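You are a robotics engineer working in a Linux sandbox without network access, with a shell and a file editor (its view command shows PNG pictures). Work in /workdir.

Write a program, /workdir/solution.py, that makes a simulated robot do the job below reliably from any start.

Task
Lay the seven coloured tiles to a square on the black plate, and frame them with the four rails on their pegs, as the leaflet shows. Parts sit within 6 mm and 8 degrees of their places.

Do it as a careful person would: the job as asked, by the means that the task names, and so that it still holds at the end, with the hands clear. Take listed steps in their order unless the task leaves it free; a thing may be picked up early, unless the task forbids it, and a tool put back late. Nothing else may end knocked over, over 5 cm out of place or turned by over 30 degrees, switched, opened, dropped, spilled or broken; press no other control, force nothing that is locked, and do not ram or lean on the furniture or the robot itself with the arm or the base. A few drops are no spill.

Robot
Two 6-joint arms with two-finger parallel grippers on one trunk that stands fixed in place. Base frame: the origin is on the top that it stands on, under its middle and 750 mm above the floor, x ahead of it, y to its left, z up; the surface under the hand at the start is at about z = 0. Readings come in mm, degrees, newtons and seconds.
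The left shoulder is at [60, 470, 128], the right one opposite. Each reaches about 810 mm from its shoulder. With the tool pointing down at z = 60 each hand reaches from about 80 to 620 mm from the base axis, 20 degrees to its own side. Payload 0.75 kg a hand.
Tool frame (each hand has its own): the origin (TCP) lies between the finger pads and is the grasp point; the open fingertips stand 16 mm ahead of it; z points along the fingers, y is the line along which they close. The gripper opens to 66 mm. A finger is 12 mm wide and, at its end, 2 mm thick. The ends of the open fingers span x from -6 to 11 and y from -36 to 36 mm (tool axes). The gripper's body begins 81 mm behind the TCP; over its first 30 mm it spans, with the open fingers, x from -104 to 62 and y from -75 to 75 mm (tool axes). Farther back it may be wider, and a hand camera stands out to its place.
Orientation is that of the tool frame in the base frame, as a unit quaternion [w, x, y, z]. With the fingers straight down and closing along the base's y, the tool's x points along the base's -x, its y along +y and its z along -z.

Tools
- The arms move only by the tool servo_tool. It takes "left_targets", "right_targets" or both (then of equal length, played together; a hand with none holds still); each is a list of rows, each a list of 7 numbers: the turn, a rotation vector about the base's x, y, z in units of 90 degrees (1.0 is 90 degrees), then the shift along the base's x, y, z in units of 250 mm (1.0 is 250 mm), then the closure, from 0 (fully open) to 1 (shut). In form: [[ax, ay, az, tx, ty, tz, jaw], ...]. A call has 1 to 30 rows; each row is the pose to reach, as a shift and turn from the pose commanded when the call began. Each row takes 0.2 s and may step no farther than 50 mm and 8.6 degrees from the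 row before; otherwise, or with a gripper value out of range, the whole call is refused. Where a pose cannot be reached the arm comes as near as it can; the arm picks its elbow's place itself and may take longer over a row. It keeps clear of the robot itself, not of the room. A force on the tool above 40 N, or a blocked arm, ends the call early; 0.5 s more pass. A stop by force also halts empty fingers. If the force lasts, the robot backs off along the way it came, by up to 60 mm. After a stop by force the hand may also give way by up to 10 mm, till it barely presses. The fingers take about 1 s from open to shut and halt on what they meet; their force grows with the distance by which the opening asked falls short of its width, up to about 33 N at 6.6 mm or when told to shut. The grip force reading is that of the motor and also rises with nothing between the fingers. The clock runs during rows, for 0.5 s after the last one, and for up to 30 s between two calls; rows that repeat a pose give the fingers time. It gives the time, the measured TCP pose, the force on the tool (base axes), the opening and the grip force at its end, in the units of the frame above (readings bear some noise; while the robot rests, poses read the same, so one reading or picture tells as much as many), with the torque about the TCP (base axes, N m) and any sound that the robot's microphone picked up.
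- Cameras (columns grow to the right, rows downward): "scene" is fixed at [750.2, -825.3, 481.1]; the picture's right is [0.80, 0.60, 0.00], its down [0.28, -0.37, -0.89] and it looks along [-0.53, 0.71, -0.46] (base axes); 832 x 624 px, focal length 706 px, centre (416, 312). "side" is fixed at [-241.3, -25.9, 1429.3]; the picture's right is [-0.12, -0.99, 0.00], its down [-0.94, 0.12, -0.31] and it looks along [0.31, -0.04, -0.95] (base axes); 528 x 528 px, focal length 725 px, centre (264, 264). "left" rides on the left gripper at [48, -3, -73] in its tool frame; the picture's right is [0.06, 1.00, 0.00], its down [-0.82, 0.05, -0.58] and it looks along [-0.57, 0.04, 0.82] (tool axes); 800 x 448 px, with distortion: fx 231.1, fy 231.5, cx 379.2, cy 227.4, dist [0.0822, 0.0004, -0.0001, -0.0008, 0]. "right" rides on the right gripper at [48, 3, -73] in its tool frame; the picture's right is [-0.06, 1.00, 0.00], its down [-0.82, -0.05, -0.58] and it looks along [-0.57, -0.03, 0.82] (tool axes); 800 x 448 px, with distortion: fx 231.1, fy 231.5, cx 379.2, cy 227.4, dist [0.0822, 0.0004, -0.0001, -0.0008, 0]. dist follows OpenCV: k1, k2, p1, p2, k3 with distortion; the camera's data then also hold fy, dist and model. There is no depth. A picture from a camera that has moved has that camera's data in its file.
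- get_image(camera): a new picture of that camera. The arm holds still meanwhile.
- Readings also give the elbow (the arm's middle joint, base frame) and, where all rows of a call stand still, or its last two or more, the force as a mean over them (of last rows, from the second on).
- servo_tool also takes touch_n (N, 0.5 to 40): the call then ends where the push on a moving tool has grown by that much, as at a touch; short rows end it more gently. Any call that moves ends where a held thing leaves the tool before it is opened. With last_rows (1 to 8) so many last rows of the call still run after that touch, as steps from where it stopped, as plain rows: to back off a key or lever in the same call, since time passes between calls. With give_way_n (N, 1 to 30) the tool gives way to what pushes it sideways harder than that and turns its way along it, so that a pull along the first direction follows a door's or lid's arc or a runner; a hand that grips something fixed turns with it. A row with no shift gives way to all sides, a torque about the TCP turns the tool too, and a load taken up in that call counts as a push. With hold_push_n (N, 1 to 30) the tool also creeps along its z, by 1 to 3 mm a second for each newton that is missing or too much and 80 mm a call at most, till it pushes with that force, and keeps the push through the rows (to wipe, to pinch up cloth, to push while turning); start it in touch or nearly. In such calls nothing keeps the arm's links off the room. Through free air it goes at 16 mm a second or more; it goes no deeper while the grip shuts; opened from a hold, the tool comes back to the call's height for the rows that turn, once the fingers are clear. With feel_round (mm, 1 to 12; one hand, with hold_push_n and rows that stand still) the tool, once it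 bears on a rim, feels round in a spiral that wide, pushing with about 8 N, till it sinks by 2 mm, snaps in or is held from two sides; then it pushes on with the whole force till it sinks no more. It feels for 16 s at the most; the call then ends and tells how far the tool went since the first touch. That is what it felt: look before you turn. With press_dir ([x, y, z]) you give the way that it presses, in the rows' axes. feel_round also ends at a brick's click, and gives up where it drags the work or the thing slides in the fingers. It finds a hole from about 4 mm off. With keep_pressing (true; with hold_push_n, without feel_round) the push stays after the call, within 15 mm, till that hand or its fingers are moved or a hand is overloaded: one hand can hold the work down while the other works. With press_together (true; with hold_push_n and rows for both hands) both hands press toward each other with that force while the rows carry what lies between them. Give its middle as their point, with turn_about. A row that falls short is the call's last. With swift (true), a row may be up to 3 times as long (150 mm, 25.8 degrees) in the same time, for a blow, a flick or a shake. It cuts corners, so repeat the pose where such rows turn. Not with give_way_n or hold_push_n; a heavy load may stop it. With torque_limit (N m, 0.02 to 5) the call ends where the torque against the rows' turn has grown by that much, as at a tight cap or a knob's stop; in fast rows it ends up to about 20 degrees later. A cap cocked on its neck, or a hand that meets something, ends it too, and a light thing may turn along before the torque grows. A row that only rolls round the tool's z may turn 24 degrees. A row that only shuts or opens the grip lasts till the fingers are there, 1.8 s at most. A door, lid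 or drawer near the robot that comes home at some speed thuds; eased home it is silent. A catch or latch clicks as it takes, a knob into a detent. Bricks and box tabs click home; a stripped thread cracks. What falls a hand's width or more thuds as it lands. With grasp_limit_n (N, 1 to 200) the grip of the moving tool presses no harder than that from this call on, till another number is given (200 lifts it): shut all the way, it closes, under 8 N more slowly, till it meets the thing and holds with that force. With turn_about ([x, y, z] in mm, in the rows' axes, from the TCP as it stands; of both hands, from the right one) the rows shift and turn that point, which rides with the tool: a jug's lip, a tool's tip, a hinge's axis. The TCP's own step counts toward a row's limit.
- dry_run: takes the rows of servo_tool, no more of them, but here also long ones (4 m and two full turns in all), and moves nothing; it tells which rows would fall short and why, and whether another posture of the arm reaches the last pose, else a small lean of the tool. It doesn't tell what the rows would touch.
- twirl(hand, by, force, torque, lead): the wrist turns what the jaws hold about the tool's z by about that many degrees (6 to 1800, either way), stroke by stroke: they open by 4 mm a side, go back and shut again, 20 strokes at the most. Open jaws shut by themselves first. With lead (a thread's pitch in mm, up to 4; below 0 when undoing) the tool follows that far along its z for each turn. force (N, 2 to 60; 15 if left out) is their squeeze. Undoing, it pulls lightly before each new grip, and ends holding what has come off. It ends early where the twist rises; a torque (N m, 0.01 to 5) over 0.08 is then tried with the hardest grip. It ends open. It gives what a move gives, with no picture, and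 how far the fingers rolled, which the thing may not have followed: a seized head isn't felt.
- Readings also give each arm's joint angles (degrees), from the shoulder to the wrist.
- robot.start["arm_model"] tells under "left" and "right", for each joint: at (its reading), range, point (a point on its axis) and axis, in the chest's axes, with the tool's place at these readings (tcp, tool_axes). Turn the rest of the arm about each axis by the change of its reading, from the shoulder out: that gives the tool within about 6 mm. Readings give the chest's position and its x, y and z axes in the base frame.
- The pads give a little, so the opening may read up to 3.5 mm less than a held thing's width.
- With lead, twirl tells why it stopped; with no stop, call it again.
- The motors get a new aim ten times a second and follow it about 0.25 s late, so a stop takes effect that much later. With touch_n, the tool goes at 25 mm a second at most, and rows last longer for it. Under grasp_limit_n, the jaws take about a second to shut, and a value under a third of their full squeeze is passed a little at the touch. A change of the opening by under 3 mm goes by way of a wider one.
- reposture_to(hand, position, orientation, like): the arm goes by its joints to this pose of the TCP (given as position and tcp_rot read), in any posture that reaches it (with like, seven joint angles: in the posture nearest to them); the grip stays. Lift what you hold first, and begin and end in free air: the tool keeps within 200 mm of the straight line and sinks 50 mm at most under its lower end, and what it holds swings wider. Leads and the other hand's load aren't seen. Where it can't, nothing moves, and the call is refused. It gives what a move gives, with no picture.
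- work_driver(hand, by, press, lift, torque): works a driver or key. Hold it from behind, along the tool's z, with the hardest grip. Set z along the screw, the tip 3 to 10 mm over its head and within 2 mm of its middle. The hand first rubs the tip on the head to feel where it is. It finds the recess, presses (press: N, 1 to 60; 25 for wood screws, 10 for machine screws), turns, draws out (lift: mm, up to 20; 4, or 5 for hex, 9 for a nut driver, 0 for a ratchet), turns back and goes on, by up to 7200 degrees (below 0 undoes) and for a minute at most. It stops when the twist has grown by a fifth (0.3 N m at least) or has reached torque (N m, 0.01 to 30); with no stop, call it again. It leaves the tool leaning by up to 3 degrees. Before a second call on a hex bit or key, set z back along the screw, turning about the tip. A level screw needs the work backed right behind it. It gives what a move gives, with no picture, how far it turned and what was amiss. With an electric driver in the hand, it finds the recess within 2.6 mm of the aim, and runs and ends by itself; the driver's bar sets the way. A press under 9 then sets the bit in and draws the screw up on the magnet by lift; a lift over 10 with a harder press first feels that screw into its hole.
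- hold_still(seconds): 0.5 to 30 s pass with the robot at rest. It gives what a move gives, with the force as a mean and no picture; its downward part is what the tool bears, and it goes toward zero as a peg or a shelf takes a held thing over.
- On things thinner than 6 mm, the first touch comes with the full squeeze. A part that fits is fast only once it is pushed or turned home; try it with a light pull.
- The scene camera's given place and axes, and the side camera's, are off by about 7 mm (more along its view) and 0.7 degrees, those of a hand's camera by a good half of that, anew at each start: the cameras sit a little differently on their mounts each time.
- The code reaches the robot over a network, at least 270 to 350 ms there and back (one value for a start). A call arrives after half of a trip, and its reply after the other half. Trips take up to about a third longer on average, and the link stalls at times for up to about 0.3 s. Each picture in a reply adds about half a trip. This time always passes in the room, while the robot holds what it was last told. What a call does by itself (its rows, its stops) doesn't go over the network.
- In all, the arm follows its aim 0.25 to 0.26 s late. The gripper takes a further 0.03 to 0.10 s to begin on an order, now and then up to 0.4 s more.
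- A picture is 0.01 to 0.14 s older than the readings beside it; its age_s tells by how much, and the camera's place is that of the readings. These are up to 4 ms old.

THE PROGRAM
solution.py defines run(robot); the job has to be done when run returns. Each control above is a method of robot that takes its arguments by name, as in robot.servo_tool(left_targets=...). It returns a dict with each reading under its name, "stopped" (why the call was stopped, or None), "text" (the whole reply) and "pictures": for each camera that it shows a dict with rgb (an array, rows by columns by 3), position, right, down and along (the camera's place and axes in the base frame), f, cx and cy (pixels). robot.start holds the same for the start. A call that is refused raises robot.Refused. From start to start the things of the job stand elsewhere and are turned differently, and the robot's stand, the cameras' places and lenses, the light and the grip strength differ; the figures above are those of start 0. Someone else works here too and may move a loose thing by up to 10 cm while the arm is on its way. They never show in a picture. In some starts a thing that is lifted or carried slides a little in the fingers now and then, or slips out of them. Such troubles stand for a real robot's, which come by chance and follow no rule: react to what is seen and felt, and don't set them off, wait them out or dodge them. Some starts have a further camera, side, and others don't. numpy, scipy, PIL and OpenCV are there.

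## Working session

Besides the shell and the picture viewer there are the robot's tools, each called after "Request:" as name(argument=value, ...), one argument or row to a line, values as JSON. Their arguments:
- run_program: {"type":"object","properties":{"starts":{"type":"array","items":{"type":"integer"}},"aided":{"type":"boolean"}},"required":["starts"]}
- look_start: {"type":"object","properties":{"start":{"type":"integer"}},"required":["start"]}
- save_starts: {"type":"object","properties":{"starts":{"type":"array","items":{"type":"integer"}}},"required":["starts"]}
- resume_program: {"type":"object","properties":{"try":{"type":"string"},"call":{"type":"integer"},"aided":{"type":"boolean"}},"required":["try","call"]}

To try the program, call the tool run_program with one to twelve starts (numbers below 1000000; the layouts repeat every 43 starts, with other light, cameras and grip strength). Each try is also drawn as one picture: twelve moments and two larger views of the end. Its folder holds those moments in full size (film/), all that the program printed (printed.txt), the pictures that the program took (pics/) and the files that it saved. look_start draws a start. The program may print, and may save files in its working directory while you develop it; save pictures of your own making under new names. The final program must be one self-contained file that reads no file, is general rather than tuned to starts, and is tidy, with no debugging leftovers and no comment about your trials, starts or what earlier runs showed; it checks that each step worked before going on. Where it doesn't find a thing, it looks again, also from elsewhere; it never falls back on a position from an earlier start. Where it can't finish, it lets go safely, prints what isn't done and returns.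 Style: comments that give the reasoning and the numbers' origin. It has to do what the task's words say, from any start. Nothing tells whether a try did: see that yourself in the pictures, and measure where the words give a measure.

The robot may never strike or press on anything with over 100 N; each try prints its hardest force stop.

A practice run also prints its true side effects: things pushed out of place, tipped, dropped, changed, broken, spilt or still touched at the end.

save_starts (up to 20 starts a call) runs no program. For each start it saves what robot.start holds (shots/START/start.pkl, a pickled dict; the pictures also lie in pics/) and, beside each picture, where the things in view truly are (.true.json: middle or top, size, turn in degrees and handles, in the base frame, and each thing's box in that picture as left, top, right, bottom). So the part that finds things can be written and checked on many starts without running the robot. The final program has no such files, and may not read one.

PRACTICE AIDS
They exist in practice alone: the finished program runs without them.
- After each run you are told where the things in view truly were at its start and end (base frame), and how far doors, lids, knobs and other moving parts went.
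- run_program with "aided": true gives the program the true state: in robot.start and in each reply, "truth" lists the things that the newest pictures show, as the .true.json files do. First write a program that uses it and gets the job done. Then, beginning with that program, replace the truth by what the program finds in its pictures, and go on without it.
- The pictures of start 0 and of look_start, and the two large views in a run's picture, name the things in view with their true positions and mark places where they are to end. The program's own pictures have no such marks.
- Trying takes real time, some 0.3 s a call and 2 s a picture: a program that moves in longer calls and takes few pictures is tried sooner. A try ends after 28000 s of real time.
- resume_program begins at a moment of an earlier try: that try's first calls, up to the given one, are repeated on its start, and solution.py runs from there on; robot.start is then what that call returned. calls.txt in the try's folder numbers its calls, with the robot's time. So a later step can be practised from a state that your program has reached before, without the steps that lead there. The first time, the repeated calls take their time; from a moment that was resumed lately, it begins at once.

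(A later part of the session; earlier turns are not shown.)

View /workdir/v/a.png

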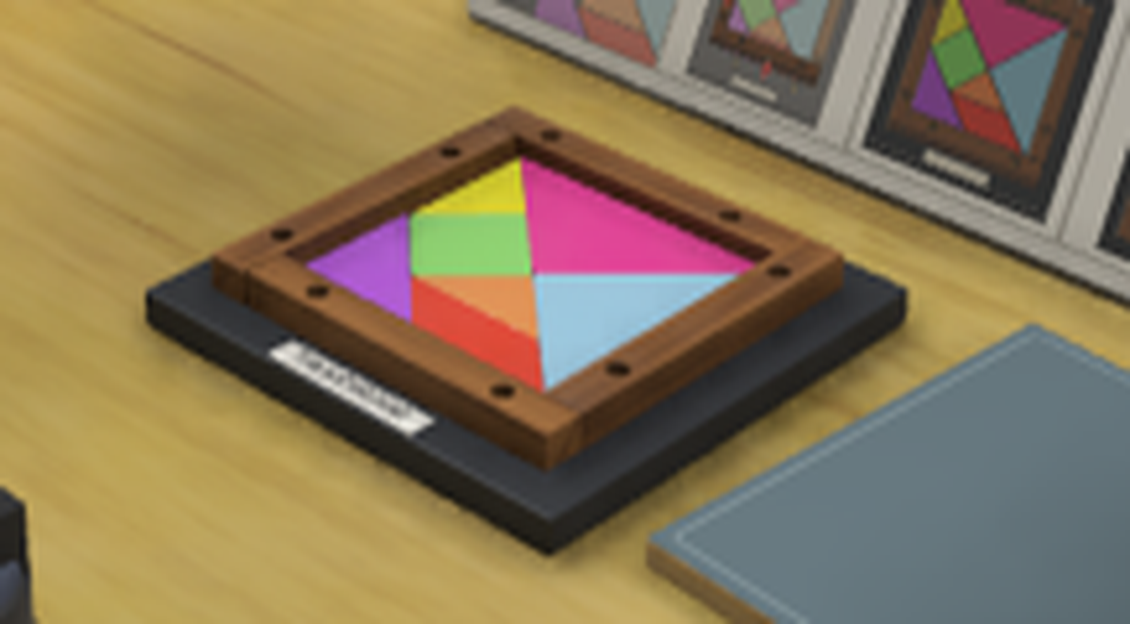

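```bash
cd /workdir && sed -n 400,900p solution.py
```

```text
        self.side = 1 if name == "left" else -1
        self.shoulder = np.array([60.0, 470.0 * self.side, 128.0])
        self.mount = flat(-2.0, 0, 0, -TCP_TO_TIP - 1.5) @ tool_camera(self.side)
        self.tint = np.ones(3)          # the camera's colour cast
        self.errors = np.zeros(15)      # 6 joint zeros, 3 of the foot's place, 6 of the tip's pose
        self.bias = np.zeros(6)         # joint angles behind the camera's pose, less those read
        self.heading = np.zeros(6)      # each joint's last direction
        self.read(robot.start)
        self.command = forward(self.shoulder, self.q + self.lead(self.q))
        self.jaw = 1 - min(self.gap / OPEN, 1.0)

    def read(self, reply):
        w, *xyz = reply[self.name + "_tcp_rot"]
        tcp = pose(Rotation.from_quat([*xyz, w]).as_matrix(), reply[self.name + "_position"])
        self.q = inverse(self.shoulder, tcp) + self.bias
        self.gap = reply[self.name + "_finger_gap"]

    def hand_at(self, q, errors=None):
        e = self.errors if errors is None else errors
        return forward(self.shoulder + e[6:9], q + e[:6]) @ flat(2.0, 0, 0, TCP_TO_TIP) @ twist(e[9:])

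    @property
    def hand(self):
        return self.hand_at(self.q)

    def joints_for(self, T):
        e = self.errors
        return inverse(self.shoulder + e[6:9], T @ inv(flat(2.0, 0, 0, TCP_TO_TIP) @ twist(e[9:]))) - e[:6]

    def reaches(self, T):
        q = self.joints_for(T)
        return bool(np.all(q > JOINT_LOW) and np.all(q < JOINT_HIGH))

    def bearing(self, point):
        return np.arctan2(*(point[:2] - self.shoulder[:2])[::-1])

    def lead(self, q):
        """How far each joint's command has to be ahead: its sag under gravity and its friction."""
        lever = ((rot_y(q[1]) @ UPPER_ARM)[0] + FOREARM * np.sin(q[1] + q[2])) / 500
        sag = np.array([0, -1.14 * lever, -0.27 * np.sin(q[1] + q[2]), 0, 0, 0]) * DEG
        return sag + self.heading * JOINT_PLAY * (1, max(1.2 * lever - 0.2, 0.3), 1, 1, 1, 1)

    def rows(self, poses):
        return [[*map(float, turn_of(T[:3, :3] @ self.command[:3, :3].T) / (90 * DEG)),
                 *map(float, (T[:3, 3] - self.command[:3, 3]) / 250), float(self.jaw)] for T in poses]

    def send(self, targets, **options):
        """Command TCP poses, cut into rows of a legal length. Returns why it stopped, if it did."""
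        poses, last = [], self.command
        for T in targets:
            shift, swing = T[:3, 3] - last[:3, 3], turn_of(T[:3, :3] @ last[:3, :3].T)
            count = int(max(norm(shift) / 49, norm(swing) / (8.4 * DEG))) + 1
            poses += [pose(turn(swing * k) @ last[:3, :3], last[:3, 3] + shift * k)
                      for k in np.arange(1, count + 1) / count]
            last = T
        for i in range(0, len(poses), 20):      # 20 rows turn by less than 180 degrees
            reply = self.robot.servo_tool(**{self.name + "_targets": self.rows(poses[i:i + 20])}, **options)
            self.command = poses[i:i + 20][-1]
            self.read(reply)
            if reply["stopped"]:
                self.heading = np.zeros(6)
                self.settle(1.0)
                return reply["stopped"]
        return None

    def settle(self, trust):
        """Rows count from a command that is never reported: infer it from where the arm rests."""
        inferred = forward(self.shoulder, self.q + self.lead(self.q))
        self.command = self.command @ twist(trust * twist_of(inv(self.command) @ inferred))

    def follow(self, path, trust=1.0, rest=False, **options):
        """Go through joint angles; trust says how much of the final miss is taken as lasting.

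        While its command stays ahead, the arm creeps on by 1 to 3 mm, most of all when the
        jaws move. With rest, the command comes back to where the joints are free of strain.
        """
        targets, before = [], self.q
        for q in path:
            self.heading = np.clip(self.heading + (q - before) / (0.15 * DEG), -1, 1)
            aim = q + self.lead(q)
            aim[2] = max(aim[2], JOINT_LOW[2] - 5 * DEG)
            targets.append(forward(self.shoulder, aim))
            before = q
        if rest:
            self.heading = np.zeros(6)
            targets.append(forward(self.shoulder, before + self.lead(before)))
        stopped = self.send(targets, **options)
        self.settle(trust)
        return stopped

    def line(self, A, B, step):
        """Poses along the straight line from A to B, turning the way that the wrist can."""
        def split(T):
            yaw, bearing = yaw_of(T @ DOWN), self.bearing(T[:3, 3])
            return np.r_[T[:3, 3], bearing + wrap(yaw - bearing), turn_of((rot_z(yaw) @ DOWN[:3, :3]).T @ T[:3, :3])]
        a, b = split(A), split(B)
        count = int(max(norm((b - a)[:3]) / step, norm((b - a)[3:]) / (7 * DEG))) + 1
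        return [pose(rot_z(v[3]) @ DOWN[:3, :3] @ turn(v[4:]), v[:3]) for v in np.linspace(a, b, count + 1)[1:]]

    def go(self, *poses, step=35.0, **options):
        path = sum((self.line(A, B, step) for A, B in zip((self.hand,) + poses, poses)), [])
        return self.follow([self.joints_for(T) for T in path], **options)

    def rise(self, height):
        """Back out along the fingers, gently, since they may be close beside something; then straight up."""
        out = [self.hand @ flat(0, 0, 0, -d) for d in (3.5, 11)]
        up = [raised(out[1], k * max(height - 11, 0)) for k in (0.45, 1)]
        return self.follow([self.joints_for(T) for T in out + up], trust=0.5)

    def relax(self):
        """Stay where the hand is, without pressing on whatever it touches."""
        self.follow([], trust=0.0, rest=True)

    def land(self, T, trust, slant=np.zeros(3)):
        """Come down on T, with every joint arriving from the same side each time. Returns the miss.

        slant is how far to the side the hand still is, for each millimetre of height.
        """
        q = self.joints_for(T)
        # Shoulder and elbow both have to move well, else one of them sticks.
        change = q - self.joints_for(raised(T, 5))
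        share = np.clip(change[2] / change[1], 0.5, 2)
        back = (forward(self.shoulder, q - 0.01 * np.array([0, 1, share, 0, -1 - share, 0]))
                - forward(self.shoulder, q))[:3, 3]
        back = max((STROKE * (back / back[2] + k * slant) for k in (1, 1.4, 0.7)),
                   key=lambda back: min(*abs(q - self.joints_for(moved(T, back)))[1:3], 1.2 * DEG))
        down = [self.joints_for(moved(T, k * back)) for k in (1, 0.74, 0.5, 0.3, 0.15, 0.06, 0)]
        aside = np.array([1, 0, 0, 1.5, 0, 1.5]) * DEG
        hand = self.hand
        climb = T[2, 3] + STROKE - hand[2, 3]
        up = [self.joints_for(raised(hand, k * climb)) for k in ((0.2, 0.6, 1) if climb > 22 else ())]
        stopped = self.follow(up + [down[0] - aside, down[0] - aside / 2] + down, trust, rest=True)
        if stopped:
            raise Trouble(f"the {self.name} hand was stopped on its way down: {stopped}")
        return self.hand[:3, 3] - T[:3, 3]

    def aim_gap(self, gap):
        """The opening to ask for in the rows to come."""
        self.jaw = float(np.clip(1 - gap / OPEN, 0, 1))

    def set_gap(self, gap):
        self.aim_gap(gap)
        self.send([self.command])

    def lengthen(self, length):
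        """Take the fingertips as that much farther out; the camera stays where it is."""
        self.errors[11] += length
        self.mount = flat(0, 0, 0, -length) @ self.mount

    def would_reach(self, way, poses):
        """The robot's own word on whether, coming by that way, it reaches the poses without meeting itself."""
        rows = self.rows([forward(self.shoulder, self.joints_for(T)) for T in way + poses])
        text = self.robot.dry_run(**{self.name + "_targets": rows})["text"]
        short = text.partition("fall short")[2].partition("(")[0].replace(",", " ").split()
        return not any(word.isdigit() and int(word) > len(way) for word in short)

    def look(self):
        picture = self.robot.get_image(camera=self.name)["pictures"][self.name]
        u, _, v = np.linalg.svd(np.array([picture["right"], picture["down"], picture["along"]]).T)
        q = inverse(self.shoulder, pose(u @ v, picture["position"]) @ inv(tool_camera(self.side)))
        # The picture's pose is steadier than the readings, and has a zero of its own.
        self.bias = self.bias + 0.4 * (q - self.q)
        self.q = q
        return Shot(self, picture, q)


# ----------------------------------------------------------------- the plate
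# Plate frame: origin under its middle, x away from the label, y to the left.

PLATE_HALF, PLATE_FOOT, PLATE_TOP = 100.0, 4.0, 14.0
PEG_RADIUS, PEG_TOP = 4.0, 22.0
PEGS = np.array([(rot_z(k * np.pi / 2) @ (73.4, t, 0))[:2] for k in range(4) for t in (54.1, -35.9)])
PEG_GLINT = 21.8        # height of the middle of a peg's bright, bevelled head


class Grid:
    """Square cells on a level plane; rows run along x, columns along y."""

    def __init__(self, x0, x1, y0, y1, cell):
        self.origin, self.cell = np.array([x0, y0], float), cell
        self.points = np.stack(np.meshgrid(np.arange(x0, x1, cell), np.arange(y0, y1, cell), indexing="ij"), -1)
        self.shape = self.points.shape[:2]

    def view(self, shot, z):
        """The picture as it falls on the plane at height z, and where it shows that plane."""
        uv = shot.project(np.dstack([self.points, np.full(self.shape, z)]))
        return shot.colours(uv), shot.sees(uv)

    def index(self, points):
        cells = np.int32((points[..., :2] - self.origin) / self.cell).clip(0, np.array(self.shape) - 1)
        return cells[..., 0], cells[..., 1]

    def mask(self, polygon):
        image = np.zeros(self.shape, np.uint8)
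        corners = np.int32(np.rint((polygon - self.origin)[:, ::-1] / self.cell * 16))
        return cv2.fillConvexPoly(image, corners, 1, shift=4) > 0

    def match(self, evidence, polygon, rim, yaws):
        """Best (score, x, y, yaw) of a shape with evidence of +1 inside and -1 on a rim round it."""
        size = int((norm(polygon, axis=1).max() + 2 * rim) / self.cell) + 1
        offsets = np.stack(np.mgrid[-size:size + 1, -size:size + 1], -1) * self.cell
        best = (-np.inf, 0, 0, 0)
        for yaw in yaws:
            beyond = outside(offsets, polygon @ rot_z(yaw)[:2, :2].T)
            inner, border = beyond < 0, (beyond > 0.25 * rim) & (beyond < rim)
            kernel = np.float32(0.6 * inner / inner.sum() - 0.4 * border / border.sum())
            score = cv2.filter2D(np.float32(evidence), -1, kernel, borderType=cv2.BORDER_CONSTANT)
            i = np.unravel_index(score.argmax(), self.shape)
            best = max(best, (score[i], *self.points[i], yaw))
        return best


def plate_like(rgb):
    """Dark and without hue; the rails' board is bluer and lighter."""
    top = rgb.max(axis=-1)
    return ramp(top, 165, 140) * ramp(np.ptp(rgb, axis=-1) / (top + 15), 0.3, 0.22)


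def spot_plate(shots, laid=(), board=None):
    """The plate's rough pose, from pictures of any part of it; the laid parts count as plate, the board does not."""
    grid = Grid(80, 540, -300, 320, 5.0)
    votes, views = np.zeros(grid.shape), np.zeros(grid.shape)
    for shot in shots:
        rgb, seen = grid.view(shot, PLATE_TOP)
        votes += seen * (2 * np.max([plate_like(rgb)] + [coloured(shot, rgb, part.name) for part in laid], axis=0) - 1)
        views += seen
    evidence = votes / np.maximum(views, 1)
    if board is not None and board.T is not None:
        evidence[grid.mask(board.footprint)] = -1
    square = box(-PLATE_HALF, PLATE_HALF, -PLATE_HALF, PLATE_HALF)
    return flat(*grid.match(evidence, square, 24, np.arange(-45, 45, 3) * DEG)[1:])


def plate_edges(shot, T, reach, bodies, sides):
    """Sightings of the plate's outline against the lighter table, and how many there should be."""
    def warmth(rgb):
        """About 0 for the plate and 0.33 for the table, in light or shade."""
        red, _, blue = np.moveaxis(rgb / shot.arm.tint, -1, 0)
        return (red - blue) / (red + blue + 20)

    def judge(inner, outer):
        """The plate's shadow has an edge as well, 3 mm farther out; but on that, the hue does not change."""
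        grey = ramp(warmth(inner), 0.22, 0.12)
        lighter = ramp((outer - inner) @ (1.0, 0.5, -0.5), 15, 50) * (0.4 + 0.6 * grey)
        return np.maximum(lighter, grey * ramp(warmth(outer) - warmth(inner), 0.12, 0.22)) \
            * (np.ptp(inner, axis=-1) < 50)

    M = inv(shot.camera) @ T
    eye, sightings, wanted = inv(M)[:3, 3], [], 0
    beside = [body.footprint for body in bodies if body.T is not None and body.middle[2] < PLATE_TOP]
    for k in sides:
        R = rot_z(k * np.pi / 2)
        t = np.arange(-94.0, 95, 4)
        t = t[abs(t) > (45 if k == 2 else -1)]          # the label lies along the near edge
        z = PLATE_FOOT if eye @ R[:, 0] > PLATE_HALF else PLATE_TOP
        points = np.c_[np.full(len(t), PLATE_HALF), t, np.full(len(t), z)] @ R.T
        points = points[shot.shows(apply(T, points), bodies)]
        for footprint in beside:        # the shade between the plate and a thing beside it is as dark as the plate
            points = points[outside(apply(T, points), footprint) > 15]
        index, planes, count = shot.trace(M, points, R[:, 1], R[:, 0], reach, judge)
        sightings.append((shot, shot.camera, points[index], planes, np.full(len(index), 0.3)))
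        wanted += count
    return sightings, wanted


def plate_pegs(shot, T, reach, bodies):
    """Sightings of the pegs' heads: bright blobs of the expected size."""
    circle = at_height(ring(PEG_RADIUS, 12), 0)
    points, planes = [], []
    for peg in at_height(PEGS, PEG_GLINT):
        rim = shot.project(apply(T, peg + circle))
        if not (shot.sees(rim).all() and shot.shows(apply(T, peg + 1.5 * circle[::3]), bodies).all()):
            continue
        middle = rim.mean(axis=0)
        half = int(abs(rim - middle).max() + reach)
        red = cv2.getRectSubPix(shot.rgb, (2 * half + 1, 2 * half + 1), tuple(middle))[..., 0].astype(np.float32)
        ground = np.percentile(red, 35)
        bright = red[red > ground + 30]
        if len(bright) < 5:
            continue
        fine = cv2.resize(red, None, fx=4, fy=4)
        _, _, stats, centres = cv2.connectedComponentsWithStats(
            np.uint8(fine > 0.6 * ground + 0.4 * np.percentile(bright, 40)))
        area = 16 * cv2.contourArea(np.float32(rim))
        for (x, y, w, h, size), centre in zip(stats[1:], centres[1:]):
            if 0.5 < size / area < 1.7 and min(x, y) > 0 and max(x + w, y + h) < len(fine):
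                uv = shot.project(apply(T, peg)) + (centre + 0.5) / 4 - 0.5 - half
                points += [peg, peg]
                planes.append(shot.planes(np.array([uv, uv]), np.eye(2)))
                break
    return [(shot, shot.camera, np.array(points), np.vstack(planes), np.full(len(points), 2.0))] if points else []


def plate_rails(shot, T, reach, bodies):
    """Sightings of the mounted rails. They have half a millimetre of play on their pegs, and so less say."""
    sightings, wanted = [], 0
    for rail in bodies:
        if rail.is_rail and rail.laid:
            found, count = part_sightings(shot, rail, T @ rail.home, reach, bodies, False)
            sightings += [(shot, camera, apply(rail.home, points), planes, 0.2 * weights)
                          for _, camera, points, planes, weights in found]
            wanted += count
    return sightings, wanted


def fit_plate(shot, prior, doubt, reaches, bodies=(), doubted=None):
    """The plate's pose as this picture has it, that pose's information, and the sightings: good, wanted."""
    T = prior
    for reach in reaches:
        sightings, wanted = plate_edges(shot, T, reach, bodies, [k for k in range(4) if k != doubted or reach < 3])
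        if reach < 7:
            rails, count = plate_rails(shot, T, reach, bodies)
            sightings, wanted = sightings + rails + plate_pegs(shot, T, reach + 3, bodies), wanted + count
        T, information, miss = fit_pose(T, sightings, prior, doubt, max(0.6, reach / 4))
    return T, information, int(np.sum(abs(miss) < 1)), wanted


def firmness(fit):
    """How well a fit of the plate is borne out; a peg counts as much as 13 points of an edge."""
    return np.trace(fit[1][:2, :2])


def catch_plate(shot, prior, doubt, reaches):
    """A fit from a rough guess. A shadow may pass for one of the edges, so each is left out in turn."""
    return max((fit_plate(shot, prior, doubt, reaches, doubted=k) for k in (None, 0, 1, 2, 3)), key=firmness)


def calibrate(arms, views, plate):
    """Fit the arms' errors and the plate's pose to views of it: (shot, plate in camera, information)."""
    # One sigma of each error, as far as the task's text gives them; and of a single reading.
    likely = np.r_[np.array([1.5, 0.5, 0.5, 3.5, 1.5, 3.5]) * DEG, 4, 4, 4, 2, 2, 2, [0.3 * DEG] * 3]
    jitter = spread(0.6, 0.6, 0.15, 0.15)
    roots = [np.linalg.cholesky(inv(inv(information + 1e-6 * np.eye(6)) + jitter)).T for _, _, information in views]

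    def misses(x):
        errors = dict(zip(arms, x[3:].reshape(len(arms), -1) * likely))
        place = plate @ flat(x[0], x[1], x[2] * DEG)
        parts = [root @ twist_of(inv(shot.arm.hand_at(shot.q, errors[shot.arm]) @ shot.arm.mount @ seen) @ place)
                 for (shot, seen, _), root in zip(views, roots)]
        return np.concatenate(parts + [x[3:]])

    x = np.concatenate([np.zeros(3)] + [arm.errors / likely for arm in arms])
    x = least_squares(misses, x, loss="soft_l1", f_scale=2.0, max_nfev=20).x
    for arm, errors in zip(arms, x[3:].reshape(len(arms), -1) * likely):
        arm.errors = errors
    return plate @ flat(x[0], x[1], x[2] * DEG), norm(misses(x)[:6 * len(views)].reshape(-1, 6), axis=1)


# --------------------------------------------------------------------- parts

# Corners of the tiles in the leaflet's square of 128 mm, in the plate frame, in steps of 32 mm.
TILES = {"pink": [(2, 2), (0, 0), (2, -2)], "blue": [(2, -2), (0, 0), (-2, -2)],
         "yellow": [(2, 2), (0, 2), (1, 1)], "orange": [(0, 0), (-1, 1), (-1, -1)],
         "red": [(-1, 1), (-2, 0), (-2, -2), (-1, -1)], "purple": [(0, 2), (-2, 2), (-2, 0)],
         "green": [(0, 2), (-1, 1), (0, 0), (1, 1)]}
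TILE_HEIGHT, TILE_INSET = 5.0, 0.2          # a tile is cut that much under its place, on each side
RAIL_HALF, RAIL_HEIGHT = np.array([73.0, 9.0]), 12.0
HOLES, HOLE_RADIUS = np.array([[45.0, 0], [-45.0, 0]]), 4.5
# The rails' places in the leaflet's order: far, right, left, near.
RAIL_HOMES = [flat(0, 0, k * np.pi / 2) @ flat(73.4, 9.1, np.pi / 2, PLATE_TOP) for k in (0, 3, 1, 2)]
# Hue range, least saturation, and range of brightness over the table's, after white balance.
COLOURS = {"red": (-6, 13, 0.4, 0.6, 9), "orange": (19, 32, 0.3, 0.93, 9), "rail": (17, 32, 0.28, 0.2, 0.9),
           "table": (36, 50, 0.25, 0.45, 9), "yellow": (55, 72, 0.4, 0.7, 9), "green": (85, 120, 0.18, 0.7, 9),
           "blue": (150, 215, 0.1, 0.88, 9), "purple": (270, 310, 0.3, 0.55, 9), "pink": (316, 345, 0.35, 0.6, 9),
           "board": (160, 215, 0.1, 0.4, 0.9), "matt table": (36, 50, 0.47, 0.45, 9)}


def coloured(shot, rgb, name, slack=0.0):
    """How well colours of this picture suit the named thing, from 0 to 1; slack widens the ranges."""
    hsv = cv2.cvtColor(np.float32(rgb / shot.arm.tint).reshape(1, -1, 3), cv2.COLOR_RGB2HSV).reshape(rgb.shape)
    first, last, saturation, dim, bright = COLOURS[name]
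    off = abs(wrap(hsv[..., 0] - (first + last) / 2, 360)) - (last - first) / 2 - 12 * slack
    light = hsv[..., 2] / shot.light
    return ramp(off, 3, -1) * ramp(hsv[..., 1] / saturation + slack / 2, 0.7, 1.1) * \
        ramp(np.minimum(light - dim, bright - light) + 0.4 * slack, -0.06, 0.04)


def same(rgb, other, lenient=False):
    """How alike two colours are, from 0 to 1; lenient allows for shade."""
    light = (rgb.sum(axis=-1) + 10) / (other.sum(axis=-1) + 10)
    cast = norm(rgb / light[..., None] - other, axis=-1) / (norm(other, axis=-1) + 1)
    return ramp(abs(np.log(light)) - 0.5 * lenient, 0.4, 0.15) * ramp(cast - 0.06 * lenient, 0.14, 0.06)


def outline_of(name, flipped=False):
    """A part's outline round its centre of area; flipped, as it lies on its face."""
    if name == "rail":
        return box(-1, 1, -1, 1) * RAIL_HALF
    corners = 32.0 * np.array(TILES[name])
    n, before = normals(corners), np.roll(normals(corners), 1, axis=0)
    outline = corners - corners.mean(axis=0) - TILE_INSET * (n + before) / (1 + np.sum(n * before, axis=1))[:, None]
    return outline[::-1] * (-1, 1) if flipped else outline


class Part(Body):
    """A tile or rail. Its frame lies under its centre of area; folds is its number of like turns."""

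    def __init__(self, name):
        self.name, self.is_rail = name, name == "rail"
        self.laid = False       # whether it has been brought to its place on the plate
        self.last = None        # while it is missing: where it was last seen or held ...
        self.hint = None        # ... and where the latest pictures show something like it
        self.missed = 0         # how often in a row the fingers have closed without it; they then go lower
        self.folds = {"green": 4, "red": 2, "rail": 2}.get(name, 1)
        self.home = RAIL_HOMES[0] if self.is_rail else flat(*32.0 * np.mean(TILES[name], axis=0), z=PLATE_TOP)
        self.shape(False)

    def shape(self, flipped):
        """Set up the geometry. Only the red parallelogram differs from its mirror image."""
        super().__init__(outline_of(self.name, flipped), RAIL_HEIGHT if self.is_rail else TILE_HEIGHT)
        self.flipped = flipped
        if not self.is_rail:
            # The corners are rounded, which matters where a tip comes near a peg.
            sides = unit(np.roll(self.outline, -1, axis=0) - self.outline)
            blunt = np.vstack([self.outline + 1.5 * sides, self.outline - 1.5 * np.roll(sides, 1, axis=0)])
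            self.corners = np.vstack([at_height(blunt, 0), at_height(blunt, TILE_HEIGHT)])
        # Points along the edges, each with the two faces that meet there; faces -2 and -1 are top and bottom.
        edges = []
        for i, (a, b) in enumerate(zip(self.outline, np.roll(self.outline, -1, axis=0))):
            length = norm(b - a)
            for t in np.linspace(3.5, length - 3.5, int(np.clip(length / 3.5, 3, 20))) / length:
                edges += [((*(a + t * (b - a)), z), (i, face)) for z, face in ((self.height, -2), (0, -1))]
            if self.is_rail:
                edges += [((*b, z), (i, (i + 1) % 4)) for z in (3, 6, 9)]
        self.edge_points, self.edge_faces = map(np.array, zip(*edges))
        self.samples = self.edge_points[self.edge_faces[:, 1] == -2, :2]
        self.grasps = grasps_of(self)

    def __str__(self):
        return "a rail" if self.is_rail else f"the {self.name} tile"

    def lose(self, near=None):
        self.last, self.hint = self.middle if near is None else near, None
        self.T, self.laid = None, False

    def alike(self, T):
        """All poses in which the part covers the same place."""
        return [T @ flat(0, 0, k * 2 * np.pi / self.folds) for k in range(self.folds)]

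    def rolled(self, T, angle):
        middle = flat(0, 0, 0, self.height / 2)
        return T @ middle @ pose(rot_x(angle)) @ inv(middle)

    def resting(self, T, floor, roll):
        """The part level on a floor about where it is at T; a rail may be rolled about its length."""
        x, y, _ = apply(T, (0, 0, self.height / 2))
        T = self.rolled(flat(x, y, yaw_of(T)), roll)
        return raised(T, floor - apply(T, self.corners)[:, 2].min())


def part_sightings(shot, part, T, reach, bodies, lifted):
    """The edges of the part, and rims of its holes, that this picture shows; and how many it should.

    A lying tile's sides are in shade, so its top face stands out. A rail's or a lifted
    tile's are nearly as bright as the top, and there the silhouette is the clear line.
    """
    M = inv(shot.camera) @ T
    eye = inv(M)[:3, 3]
    facing = part.normals @ eye - part.offsets > 0
    silhouette = lifted or part.is_rail

    def in_view(points):
        return shot.shows(apply(T, points), [body for body in bodies if body is not part])

    points, (side, face) = part.edge_points, part.edge_faces.T
    along = np.cross(part.normals[side], part.normals[face])
    outward = part.normals[side] + silhouette * part.normals[face]
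    # Where something nearer to the camera comes close to an edge, its outline would pass for that edge.
    nearer = outward * (1, 1, 0) * np.sign((eye - points) * outward @ (1, 1, 0))[:, None]
    clear = facing[side] != facing[face] if silhouette else face == -2
    clear &= in_view(points) & in_view(points + 2.5 * nearer)
    points, along, outward, wanted = points[clear], along[clear], outward[clear], clear.sum()
    inner = at_height(np.vstack([0.3 * part.samples, 0.7 * part.samples]), part.height / (1 + (T[2, 2] < 0.9)))
    inner = inner[in_view(inner)]
    if not wanted or len(inner) < 4:
        return [], wanted
    rgb = shot.colours(shot.pixels(apply(M, inner))[None])[0]
    rgb = rgb[coloured(shot, rgb, part.name, slack=float(reach < 7 or lifted)) > 0.5]
    if len(rgb) < 0.25 * len(inner):
        return [], wanted
    own = np.median(rgb, axis=0)
    index, planes, _ = shot.trace(M, points, along, outward, reach,
                                  lambda a, b: same(a, own, silhouette) * (1 - 0.65 * same(b, own)))
    sightings = [(shot, shot.camera, points[index], planes, np.full(len(index), 0.5))]
    if part.is_rail and reach < 7 and norm(eye) < 260 and abs(eye[2] - part.height / 2) > 0.35 * norm(eye):
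        outward = np.tile(at_height(ring(1, 10), 0), (2, 1))
        points = at_height(np.repeat(HOLES, 10, axis=0), part.height * facing[-2]) + HOLE_RADIUS * outward
        clear = in_view(points)
        points, outward = points[clear], outward[clear]
        index, planes, count = shot.trace(M, points, np.cross((0, 0, 1), outward), outward, min(reach, 4),
                                          lambda a, b: same(b, own, True) * (1 - same(a, b)))
        sightings.append((shot, shot.camera, points[index], planes, np.full(len(index), 1.0)))
        wanted += count
    return sightings, wanted


def fit_part(shots, part, prior, doubt, reaches, bodies=(), lifted=False):
    """The part's pose, the share of its visible outline that bears it out, and what doubt remains, in mm."""
    T = prior
    for reach in reaches:
        found = [part_sightings(shot, part, T, reach, bodies, lifted) for shot in shots]
```

```bash
cd /workdir && sed -n 900,1400p solution.py
```

```text
        found = [part_sightings(shot, part, T, reach, bodies, lifted) for shot in shots]
        T, information, miss = fit_pose(T, sum((f[0] for f in found), []), prior, doubt, max(0.6, reach / 4))
    support = np.sum(abs(miss) < 1.0) / max(sum(f[1] for f in found), 15)
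    variance = np.diag(inv(information + inv(doubt)))
    return T, support, np.sqrt(variance[0] + variance[1] + 30 ** 2 * variance[5])


# ----------------------------------------------------------------- the scene

LEAFLET_HALF, LEAFLET_LENGTH, LEAFLET_LEAN = 211.0, 300.0, 28 * DEG     # an A3 sheet on a stand
BOARD_TOP = 10.0


class Scene:
    """What lies where on the table, as far as the pictures have shown it."""

    def __init__(self):
        self.plate = Body(box(-1, 1, -1, 1) * PLATE_HALF, PLATE_TOP)
        self.anchor = None          # the plate's level pose, which each picture then refines
        self.pegs = [Body(ring(PEG_RADIUS + 0.2, 8), PEG_TOP) for _ in PEGS]
        self.board = Body(box(-95, 95, -100, 100), BOARD_TOP)
        ridge = LEAFLET_LENGTH * np.array([np.sin(LEAFLET_LEAN), np.cos(LEAFLET_LEAN)])
        self.leaflet = Body(np.array([(0, 0), (210, 0), ridge]), 2 * LEAFLET_HALF)      # lies on its side
        self.tiles = {name: Part(name) for name in TILES}
        self.rails = [Part("rail") for _ in range(4)]
        self.parts = [*self.tiles.values(), *self.rails]
        self.grid = Grid(-60, 680, -520, 520, 2.5)
        self.known = np.zeros(self.grid.shape, bool)      # cells that show the bare table or one of these things

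    def set_plate(self, T):
        for part in self.parts:
            if part.laid:
                part.T = T @ inv(self.plate.T) @ part.T
        self.plate.T = T
        for peg, place in zip(self.pegs, PEGS):
            peg.T = T @ flat(*place)

    def low_things(self, *but):
        return [b for b in (self.plate, self.board, *self.pegs, *self.parts) if b.T is not None and b not in but]

    def missing(self):
        return [part for part in self.parts if part.T is None]

    def loose(self):
        return [part for part in self.parts if part.T is not None and not part.laid]

    def floor_at(self, point):
        """Height of the plate, board or table under a point."""
        return max([b.height for b in (self.plate, self.board)
                    if b.T is not None and outside(point, b.footprint) < 0], default=0.0)

    def find_leaflet(self, shots):
        """Slide the sheet's outline about behind the plate until white paper ends just there."""
        papers = []
        for shot in shots:
            rgb = np.float32(shot.rgb / shot.arm.tint)
            top = rgb.max(axis=2)
            papers.append(ramp(np.ptp(rgb, axis=2) / (top + 1), 0.25, 0.15) * ramp(top, 110, 150))

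        def border(inset):
            half = LEAFLET_HALF - inset
            face = [(0, y, inset) for y in np.linspace(-200, 200, 40)] + \
                [(0, y, z) for y in (-half, half) for z in np.linspace(10, 230, 30)]
            return np.array(face) @ rot_y(LEAFLET_LEAN).T

        inner, outer = (np.vstack([border(sign * d) for d in (2, 5, 10)]) for sign in (1, -1))

        def contrast(x):
            """White inside counts most: a white wall may lie outside, and each of the panels has a white edge too."""
            total, count = 0, 300       # so that a place which is hardly in view never wins
            for shot, paper in zip(shots, papers):
                a, b = (shot.project(apply(self.plate.T @ flat(*x), p)) for p in (inner, outer))
                both = shot.sees(a) & shot.sees(b)
                total += paper[tuple(np.int32(a[both] + 0.5).T[::-1])].sum()
                total -= paper[tuple(np.int32(b[both] + 0.5).T[::-1])].sum() / 2.5
                count += both.sum()
            return total / count

        x = np.array([PLATE_HALF + 70, 0.0, 0.0])
        for ranges in ((70, 200, 20 * DEG), (30, 120, 6 * DEG), (15, 120, 3 * DEG), (8, 12, 2 * DEG)):
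            for step in np.diag(ranges):
                x = max((x + k * step for k in np.linspace(-1, 1, 41)), key=contrast)
        if contrast(x) > 0.1:
            self.leaflet.T = self.plate.T @ flat(*x) @ pose(rot_x(np.pi / 2), (0, LEAFLET_HALF, 0))

    def views(self, shots, grid, z):
        """Each picture as it falls on the plane at height z, with a weight for each cell."""
        points = np.dstack([grid.points, np.full(grid.shape, z)])
        result = []
        for shot in shots:
            rgb, seen = grid.view(shot, z)
            eye = shot.camera[:3, 3]
            if self.leaflet.T is not None:
                seen &= ~self.leaflet.hides(eye, points)
            glare = ramp(rgb.min(axis=-1), 190, 235)
            result.append((shot, rgb, seen * (1.02 - glare) * ramp(norm(points - eye, axis=-1), 520, 200) ** 2))
        return result

    @staticmethod
    def evidence(views, name):
        """From -1 to 1 for each cell, whether it has the named colour; 0 where no picture tells."""
        votes = sum(weight * (2 * coloured(shot, rgb, name) - 1) for shot, rgb, weight in views)
        return votes / (sum(weight for _, _, weight in views) + 0.01)

    def survey(self, shots):
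        """Find the board, the bare table and all parts that are still unknown."""
        low, high = self.views(shots, self.grid, 4), self.views(shots, self.grid, 16)
        if self.board.T is None:
            middle = self.views(shots, self.grid, BOARD_TOP)
            evidence = np.maximum(self.evidence(middle, "board"), -0.5 - 0.5 * self.evidence(middle, "table"))
            evidence[self.grid.mask(self.plate.footprint)] = -1
            score, x, y, yaw = self.grid.match(evidence, self.board.outline, 10, np.arange(-90, 90, 2) * DEG)
            self.board.T = flat(x, y, yaw) if score > 0.3 else None
        for part in self.parts * 2:         # twice, since a part that lies on another helps to explain it
            if part.T is None:
                self.spot(part, {16: high} if part.is_rail else {4: low}, self.grid)
        self.chart(low, 12)

    def chart(self, views, margin):
        """Take as known what shows the bare table, and the things found with a margin for their shadows."""
        # The wooden toys are as pale as the table in a lamp's glare, but they are so from every side.
        matt = np.max([coloured(shot, rgb, "matt table") * (weight > 0) for shot, rgb, weight in views], axis=0)
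        self.known |= (matt > 0.5) & (self.evidence(views, "table") > 0.2)
        brush = np.ones((2 * round(margin / self.grid.cell) + 1,) * 2, np.uint8)
        for body in self.low_things():
            self.known |= cv2.dilate(np.uint8(self.grid.mask(body.footprint)), brush) > 0

    def spot(self, part, layers, grid):
        """Match the part's shape to its colour's patches, and keep the first whose outline fits.

        layers holds the views for each height at which the part's top may be.
        """
        def elsewhere(shot, z):
            """Where the picture shows none of the known rails; on another layer, those seem to lie elsewhere."""
            eye, shown = shot.camera[:3, 3], np.zeros(grid.shape, np.uint8)
            for rail in self.rails:
                if part.is_rail and rail.T is not None:
                    rays = apply(rail.T, rail.corners) - eye
                    shown |= grid.mask(hull(eye + rays * (z - eye[2]) / rays[:, 2:]))
            return cv2.dilate(shown, np.ones((3, 3), np.uint8)) == 0

        evidence = {z: self.evidence([(shot, rgb, weight * elsewhere(shot, z)) for shot, rgb, weight in views],
                                     part.name) for z, views in layers.items()}
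        for other, layer in product(self.parts, evidence.values()):
            if other is not part and other.T is not None:
                # Another part may hide this one, or lie under it; a rail is never found twice.
                there = grid.mask(other.footprint)
                layer[there] = -1 if other.name == part.name else 0.7 * layer[there].clip(0)
        yaws = np.arange(0, 360 / part.folds, 3 if part.is_rail else 8) * DEG
        for attempt in range(3):
            score, x, y, yaw, z, flipped = max(
                (*grid.match(evidence[z], outline_of(part.name, flipped), 6, yaws), z, flipped)
                for z, flipped in product(layers, {False, part.name == "red"}))
            if score < 0.2:
                break
            if flipped != part.flipped:
                part.shape(flipped)
            guess = flat(x, y, yaw, max(z - part.height, self.floor_at(np.array([x, y]))))
            if not attempt:
                part.hint = guess[:3, 3]
            shots = sorted((shot for shot, _, _ in layers[z]),
                           key=lambda shot: -np.mean(shot.sees(shot.project(apply(guess, part.corners))))
                           / norm(shot.camera[:3, 3] - guess[:3, 3]) ** 2)[:3]
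            there = grid.mask(hull(apply(guess, part.corners)))
            if evidence[z][there].mean() > 0.15 and self.measure(part, shots, guess, (9, 6, 4, 2, 2)):
                return
            for layer in evidence.values():
                layer[there] = -1

    def spot_on_edge(self, part, shots):
        """Where a fallen tile stands on an edge, with x across it: a thin line has its colour from foot to top."""
        x, y = part.last[:2]
        grid, floor = Grid(x - 100, x + 100, y - 100, y + 100, 1.0), self.floor_at(part.last[:2])
        possible, shown = np.ones(grid.shape, bool), np.zeros(grid.shape, int)
        for height in (5, 11, 17):
            for shot, rgb, weight in self.views(shots, grid, floor + height):
                shaded = np.max([coloured(shot, gain * rgb, part.name) for gain in (1, 1.4, 2)], axis=0)
                there = cv2.dilate(np.uint8(shaded > 0.5), np.ones((3, 3), np.uint8)) > 0
                possible &= there | (weight == 0)
                shown += there & (weight > 0)
        count, labels = cv2.connectedComponents(np.uint8(possible & (shown >= 3)))
        for patch in (labels == label for label in range(1, count)):
            if np.sum(shown[patch] >= 6) > 100:
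                (across, along), axes = np.linalg.eigh(np.cov(grid.points[patch].T))
                if across < 3 ** 2 and along > 9 ** 2:      # a toy cube of the same colour is 7 mm each way
                    return flat(*grid.points[patch].mean(axis=0), np.arctan2(axes[1, 0], axes[0, 0]), floor)
        return None

    def propped(self, part, T):
        """Whether the part, at T, rests on the edge of something or on another part."""
        footprint, middle = hull(apply(T, part.corners)), apply(T, (0, 0, part.height / 2))

        def under(body):
            if body not in self.parts:
                return outside(middle, body.footprint) > -3
            return body.middle[2] < middle[2] or body.laid and not (part.laid and part.is_rail >= body.is_rail)

        # To lean on a thing, a touch is enough; and the board's edge is known to some 5 mm only.
        margin = np.interp(tilt_of(T) / DEG, (2, 4, 10, 12, 55, 60), (-1.5, 1, 1, 6, 6, -1.5))
        return any(gap_between(footprint, body.footprint) < margin and under(body)
                   for body in self.low_things(part, *self.pegs))

    def in_frame(self, part, T):
        """How deep a laid part at T would stick in a rail. A fit may stray there, as rails shade and hide edges."""
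        corners = apply(T, part.corners)
        return max([np.minimum(-outside(corners, rail.footprint), rail.top - corners[:, 2]).max()
                    for rail in self.rails if part.laid and rail.laid and rail is not part], default=0.0)

    def measure(self, part, shots, guess, reaches, least=0.5):
        """Fit a part that lies somewhere, and keep its pose if the pictures bear it out.

        The right pose mostly explains 0.9 of the outline, a wrong roll of a rail only one
        of its long edges. Where two poses do equally well, the plainer one is taken.
        """
        def level(T, on_side=False):
            """On a floor of known height, three of the six unknowns are settled."""
            doubt = np.diag([4, 0.7, 4, 0.004, 0.05, 0.004]) ** 2 if on_side else spread(4, 0.7, 0.2, 3)
            T = part.resting(T, self.floor_at(T[:2, 3]), np.pi / 2 * on_side)
            fit = fit_part(shots, part, T, doubt, reaches, self.parts)
            return fit[1] - 0.3 * self.propped(part, fit[0]) - 0.1 * on_side, fit

        def slanting(T):
            doubt = spread(5, 5, 6, 6) if part.is_rail and not part.laid else spread(5, 3, 3, 6)
            fit = T, support, _ = fit_part(shots, part, T, doubt, reaches, self.parts)
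            rating = support - (0.06 if self.propped(part, T) else 0.26) - 0.08 * ramp(tilt_of(T) / DEG, 12, 30)
            if part.laid:       # heights over the plate are good to a millimetre: it neither sinks in nor floats
                heights = apply(T, at_height(part.outline, 0))[:, 2] - floor
                rating -= 0.3 * ramp(heights.min(), -0.8, -2.5) + 0.3 * ramp(heights.max(), 5, 3)
            return rating, fit

        def riding(n):
            """With the side of normal n up on a neighbour's edge, a tile tilts by as little as 3 degrees."""
            T = stayed @ pose(turn(np.cross(n, (0, 0, TILE_HEIGHT)) / np.ptp(part.corners @ n)))
            T = raised(T, floor + 0.4 - apply(T, part.corners)[:, 2].min())
            fit = fit_part(shots, part, T, spread(3, 0.15, 0.1, 2), (6, 4, 2, 2), self.parts)
            return fit[1] - 0.12, fit

        def merit(item):
            rating, (T, _, _) = item
            floats = part.laid and tilt_of(T) < DEG and T[2, 3] > floor + 1.8
            return rating - 0.2 * floats - 0.5 * ramp(self.in_frame(part, T), 1.2, 3)

        floor = self.floor_at(guess[:2, 3])
        stayed = part.resting(guess, floor, 0)
        rated = [level(guess)]
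        if part.laid:       # it has most likely stayed; a wide search may take the shade of a rail for its edge
            fit = fit_part(shots, part, stayed, spread(1.5, 0.7, 0.2, 1.5), (3, 2, 2), self.parts)
            rated.append((fit[1] + 0.03, fit))
        elif tilt_of(guess) > 4 * DEG:      # a slant that was seen before is not given up for one that does no better
            fit = fit_part(shots, part, guess, spread(4, 4, 1, 3), reaches, self.parts)
            rated.append((fit[1] - 0.06, fit))
        if max(map(merit, rated)) < 0.93:
            rolls = (0, 35, -35, 90) if part.is_rail and not part.laid else (0,)
            starts = [part.resting(guess, floor, roll * DEG) for roll in rolls]
            starts += [guess] * bool(tilt_of(guess) > DEG or guess[2, 3] > floor + 2)
            if part.laid and not part.is_rail:
                starts.append(raised(starts[0], TILE_HEIGHT / 2))
                middles = apply(stayed, at_height(part.outline + np.roll(part.outline, -1, axis=0), 0) / 2)
                rated += [riding(n) for n, middle in zip(part.normals, middles)
                          if any(other.laid and other is not part and outside(middle, other.footprint) < 5
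                                 for other in self.tiles.values())]
            elif not part.laid and self.propped(part, starts[0]):
                starts.append(raised(starts[0], TILE_HEIGHT))
            loose = [slanting(start) for start in starts]
            T = max(loose, key=lambda item: item[1][1])[1][0]
            rated += loose + [level(T, tilt_of(T) > 60 * DEG)]
        T, support, doubt = max(rated, key=merit)[1]
        if support > least and doubt < 4:
            part.T = T if T[2, 2] > 0 else part.rolled(T, np.pi)
            return True
        return False

    def lying_on(self, part):
        """The parts that overlap this one from above."""
        return [other for other in self.parts if other is not part and other.T is not None
                and other.middle[2] > part.middle[2] + 1 and gap_between(part.footprint, other.footprint) < -1.5]

    def refit_plate(self, shot):
        """Follow the plate, which is loose and also seems to shift a little with the arm's posture.

        Returns whether the picture shows it where it is now taken to be.
        """
        T, _, good, wanted = near = fit_plate(shot, self.anchor, spread(0.8, 0.6, 0.15, 0.25), (4, 2), self.parts)
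        if good < 0.9 * wanted or norm(T[:2, 3] - self.anchor[:2, 3]) > 1.2:
            wide = fit_plate(shot, self.anchor, spread(4, 0.6, 0.15, 1.5), (12, 8, 4, 2), self.parts)
            if firmness(wide) > firmness(near):
                T, _, good, wanted = wide
                self.anchor = flat(*T[:2, 3], yaw_of(T))
        self.set_plate(T)
        return good >= 0.6 * wanted - 4

    def strange(self, points):
        """The share of the ground under these points' hull that may bear something unknown."""
        there = self.grid.mask(hull(points))
        return 1 - self.known[there].sum() / max(there.sum(), 1)

    def room(self, bodies=()):
        """For each cell, how far it is from anything unknown and from these bodies."""
        free = cv2.medianBlur(np.uint8(self.known), 5)
        for body in bodies:
            free[self.grid.mask(body.footprint)] = 0
        return cv2.distanceTransform(free, cv2.DIST_L2, 3) * self.grid.cell

    def can_slide(self, part, shift):
        """Whether the part, slid by the shift, meets nothing, and stays on the plate or ends on the bare table."""
        start, end, middle = part.footprint, part.footprint + shift[:2], part.middle + shift
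        swept, bottom = hull(np.vstack([start, end])), apply(part.T, part.corners)[:, 2].min()
        on_plate = bottom > PLATE_TOP - 2 and outside(middle, self.plate.footprint) < -15
        for body in self.low_things(part):
            before, between, after = (gap_between(outline, body.footprint) for outline in (start, swept, end))
            if after < 10 and not on_plate or body.top > bottom + 1.5 and between < min(before, 4) - 0.5:
                return False
        return self.strange(swept) < 0.02 and abs(middle[1]) < 470      # between the arms' feet

    def free_places(self, part, yaw):
        """Poses in which the part would lie flat on the table or the board, with room for fingers."""
        points = self.grid.points[::5, ::5].reshape(-1, 2)
        outline = part.outline @ rot_z(yaw)[:2, :2].T
        rim = np.vstack([outline, (outline + np.roll(outline, 1, axis=0)) / 2])[:, None] + points
        floor = np.where(self.room()[self.grid.index(rim)].min(axis=0) > 20, 0.0, np.nan)
        for body in self.low_things(part):
            inside = (outside(rim, body.footprint).max(axis=0) < -6) & (body is self.board)
            floor[(gap_between(outline, body.footprint, points) < 14) & ~inside] = np.nan
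            floor[inside] += body.height
        return [flat(x, y, yaw, z) for (x, y), z in zip(points, floor) if z >= 0]


# ------------------------------------------------------- room for the hand

TRAVEL_HEIGHT = 62.0        # of the fingertips: over every part and switch, yet a short fall for a part that slips
POLE = Body(ring(36, 8), 1500, np.eye(4))


def cheapest(ways):
    """The ways that are possible at all, in the order of their cost, which each has in first place."""
    return sorted((way for way in ways if way[0] < np.inf), key=lambda way: way[0])


def rim_points(x0, x1, half, z):
    corners = box(x0, x1, -half, half)
    k = np.arange(0, 1, 0.1)[:, None, None]
    return at_height((corners + k * (np.roll(corners, -1, axis=0) - corners)).reshape(-1, 2), z)


# The open fingers, and the gripper's body as the task gives it, in the hand frame.
HAND_HULL = np.vstack([rim_points(-5, 5, 35, 0), rim_points(-25, 15, 58, -50), rim_points(-104, 62, 75, -97),
                       rim_points(-104, 62, 75, -127), rim_points(-115, 62, 75, -170), rim_points(-45, 45, 45, -230)])
# What of it comes nearest to the arm's own foot, and how far from the shoulder's axis dry_run wants that kept.
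NEAR_FOOT = ((rim_points(-45, 45, 75, -110), 84), (rim_points(-7, 7, 46, -58), 131))


def finger_room(T, gaps, bodies, shifts=np.zeros(2), sides=(-1, 1)):
    """Least distance of the fingers from low things, while the opening is anywhere between the two gaps."""
    room = np.full(shifts.shape[:-1], 20.0)
    for side in sides:
        def section(h):
            outline = box(-TIP_HALF - 0.36 * h, TIP_HALF + 0.2 * h, gaps[0] / 2, gaps[1] / 2 + finger_thickness(h))
            return apply(T, at_height(outline * (1, side), -h))
        tip = section(0)
        for body in bodies:
            depth = body.top - tip[:, 2].min()
            if depth > -3 and norm(body.T[:2, 3] - T[:2, 3]) < 220:
                beside = gap_between(hull(np.vstack([tip, section(max(depth, 0))])), body.footprint, shifts)
                # Passing over a thing is as good as passing beside it, with a smaller margin.
                room = np.minimum(room, np.maximum(beside, -3 * depth if depth < 0 else -np.inf))
    return room


def finger_thickness(height):
    return 1.6 + 0.45 * height


class Grasp:
    """A way to hold a part, with the hand's pose in the part's frame once the fingers have closed.

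    Before that it stands at approach, and each finger has play to spare. cost rates it for taking the
    part, clumsiness for laying it; where that is infinite, it only gets a part out of an awkward spot.
    """

    def __init__(self, hand, approach, width, play, cost, clumsiness=np.inf):
        self.hand, self.approach, self.width, self.cost, self.clumsiness = hand, approach, width, cost, clumsiness
        self.opening = min(OPEN, width + 2 * play)

    def aligned(self, grip):
        """The nearest pose in the hand that flat pads allow: slid along them, or turned between them."""
        return twist(twist_of(grip @ self.hand) * (1, 0, 1, 0, 1, 0)) @ inv(self.hand)

    def doubt(self, slide, swing):
        """Covariance of the held part's pose, in its own axes, if it may have slid and swung so far."""
        R, p = self.hand[:3, :3], self.hand[:3, 3]
        change = np.block([[R, np.cross(p, R.T).T], [np.zeros((3, 3)), R]])
        return change @ np.diag([slide, 0.5, slide, 0.5 * DEG, swing * DEG, 0.6 * DEG]) ** 2 @ change.T


def grasps_of(part):
    """Across the longest side and through the centre of area: a triangle's tip meets the other pad."""
    lengths = norm(np.roll(part.outline, -1, axis=0) - part.outline, axis=1)
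    across = normals(part.outline)[lengths > lengths.max() - 1][:max(1, part.folds // 2)]
    slides = {"rail": (0, 20, -20, 40, -40), "green": (0, 9, -9), "red": (0, 7, -7)}.get(part.name, (0,))
    grasps = []
    for n, slide, pitch in product(np.vstack([across, -across]), slides, (0, 12, -12, 25, -25)):
        extent = part.corners[:, :2] @ n
        along, width = np.array([n[1], -n[0]]), np.ptp(extent)
        if part.is_rail:
            # The tips stay above the tiles beside it. Off its middle or at a slant, a rail is hard to aim.
            place, height, clumsiness = slide, 7.0, (slide / 20) ** 2 + 1.5 * (pitch / 12) ** 2
        elif pitch:
            # Only the lower corner of a slanted fingertip gets beside a tile: that goes low and to the middle.
            place, height, clumsiness = slide + 0.12 * pitch, 0.6, np.inf
        else:
            place, height, clumsiness = slide, 1.8, 0.0
        middle = n * (extent.max() + extent.min()) / 2 + place * along
        hand = hand_pose((*middle, height + TIP_HALF * abs(np.sin(pitch * DEG))),
                         np.arctan2(along[1], along[0]), pitch * DEG)
        cost = abs(slide) / 20 + abs(pitch) / 8
        grasps += [Grasp(hand, hand, width, play, cost + extra, clumsiness) for play, extra in ((5.5, 0), (2.2, 1.5))]
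        for sign in (1, -1):
            # Off-centre, one finger first draws the part toward the other; askew, they turn it.
            shift = min(15, (OPEN - width) / 2 - 4)
            if shift > 5:
                grasps.append(Grasp(hand, hand @ flat(0, sign * shift), width, shift + 4, cost + 2))
            if part.is_rail:
                grasps.append(Grasp(hand, part.rolled(np.eye(4), sign * 20 * DEG) @ hand, width, 8, cost + 1))
                upright = part.rolled(np.eye(4), sign * np.pi / 2) @ raised(hand, 2)
                grasps.append(Grasp(upright, upright, RAIL_HEIGHT, 6, cost))
            elif width < 60:
                askew = pose(rot_z(sign * 11 * DEG) @ hand[:3, :3], hand[:3, 3])
                grasps.append(Grasp(hand, askew, width, 6.5, cost + 3))
        if not part.is_rail:
            grasps.append(Grasp(raised(hand, 1.2), raised(hand, 1.2), width, 4, cost + 2))
    return grasps


class Planner:
    """Chooses poses and paths that the arms reach without meeting the leaflet, the trunk or themselves."""

    def __init__(self, scene):
        self.scene = scene

    def clearance(self, arm, T, load=np.zeros((0, 3))):
        """Distance of the hand, its load and the forearm from the leaflet and the trunk."""
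        wrist = apply(T, (0, 0, -WRIST_TO_TCP - TCP_TO_TIP))
        forearm = wrist + np.outer((50, 100, 150), unit(arm.shoulder - wrist))
        points = apply(T, np.vstack([HAND_HULL, load]))
        return min(min(body.beyond(points).max(axis=1).min(), body.beyond(forearm).max(axis=1).min() - 45)
                   for body in (POLE, self.scene.leaflet) if body.T is not None)

    def cost(self, arm, T, grace=0):
        """How ill the pose suits the arm, with room to come down on it; infinite where it cannot.

        grace (mm or degrees) lets a chosen pose stand when a closer look has shifted it a little.
        """
        if T[2, 2] > -0.69 or norm(T[:2, 3] - arm.shoulder[:2]) > 690 or not arm.reaches(raised(T, 55 - 10 * grace)):
            return np.inf
        q = arm.joints_for(T)
        spare = np.minimum(q - JOINT_LOW, JOINT_HIGH - q) / DEG
        clearance = self.clearance(arm, T)
        foot = min(norm((apply(T, rim) - arm.shoulder)[:, :2], axis=1).min() - least for rim, least in NEAR_FOOT)
        if min(spare.min() - 4, clearance - 7, foot, apply(T, HAND_HULL[80:])[:, 2].min() - 28) < -grace:
            return np.inf
        return 3 * ramp(spare[2], 30, 5) + ramp(spare[5], 40, 4) + 4 * ramp(clearance, 35, 5) \
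            + 5 * ramp(foot, 28, 0) + 5 * ramp(abs(T[2, 1]), 0.15, 0.7)

    def route(self, arm, A, B, load):
        """Corners of the shortest clear way from A to B, round the leaflet and the trunk."""
        def brought(T, x, y, swing):
            """T at another place: turned as before, or swung along with the arm, which spares the wrist."""
            place = np.array([x, y, T[2, 3]])
            return pose(rot_z(swing * (arm.bearing(place) - arm.bearing(T[:3, 3]))) @ T[:3, :3], place)

        def upright(T):
            return hand_pose(T[:3, 3], yaw_of(T @ DOWN))

        # A leaning hand swings its wrist about as it turns, which may be out of reach.
        ways = [[B], [upright(A), B], [upright(B), B], [upright(A), upright(B), B]]
        for x, swing in product((180, 240, 300, 360), (0, 1)):
            out, back = (brought(T, x, T[1, 3], swing) for T in (A, B))
            ways += [[brought(T, x, (A[1, 3] + B[1, 3]) / 2, swing), B] for T in (A, B)]
            ways += [[out, B], [back, B], [out, back, B]]
        ways.sort(key=lambda way: sum(norm(a[:3, 3] - b[:3, 3]) + 20 for a, b in zip([A] + way, way)))

        def margins(T):
            """From the leaflet and the trunk, from the arm's own foot, and from its full stretch."""
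            return np.array([self.clearance(arm, T, load), norm(T[:2, 3] - arm.shoulder[:2]) - 190,
                             30 + 10 * (arm.joints_for(T)[2] - JOINT_LOW[2]) / DEG])

        # On the way, no margin may get smaller than 30 mm, or than it is at either end.
        wanted = np.min([np.full(3, 30), margins(A), margins(B)], axis=0) - 2
        least = []
        for way in ways:
            least.append(np.min([margins(T) for a, b in zip([A] + way, way) for T in arm.line(a, b, 20)], axis=0))
            if np.all(least[-1] >= wanted):
                return way
        best = np.min(least - wanted, axis=1).argmax()
        if np.any(least[best] < np.minimum(wanted, 5) - 2):
            raise Trouble(f"no clear way for the {arm.name} hand")
        return ways[best]


# ------------------------------------------------------------ single actions
```

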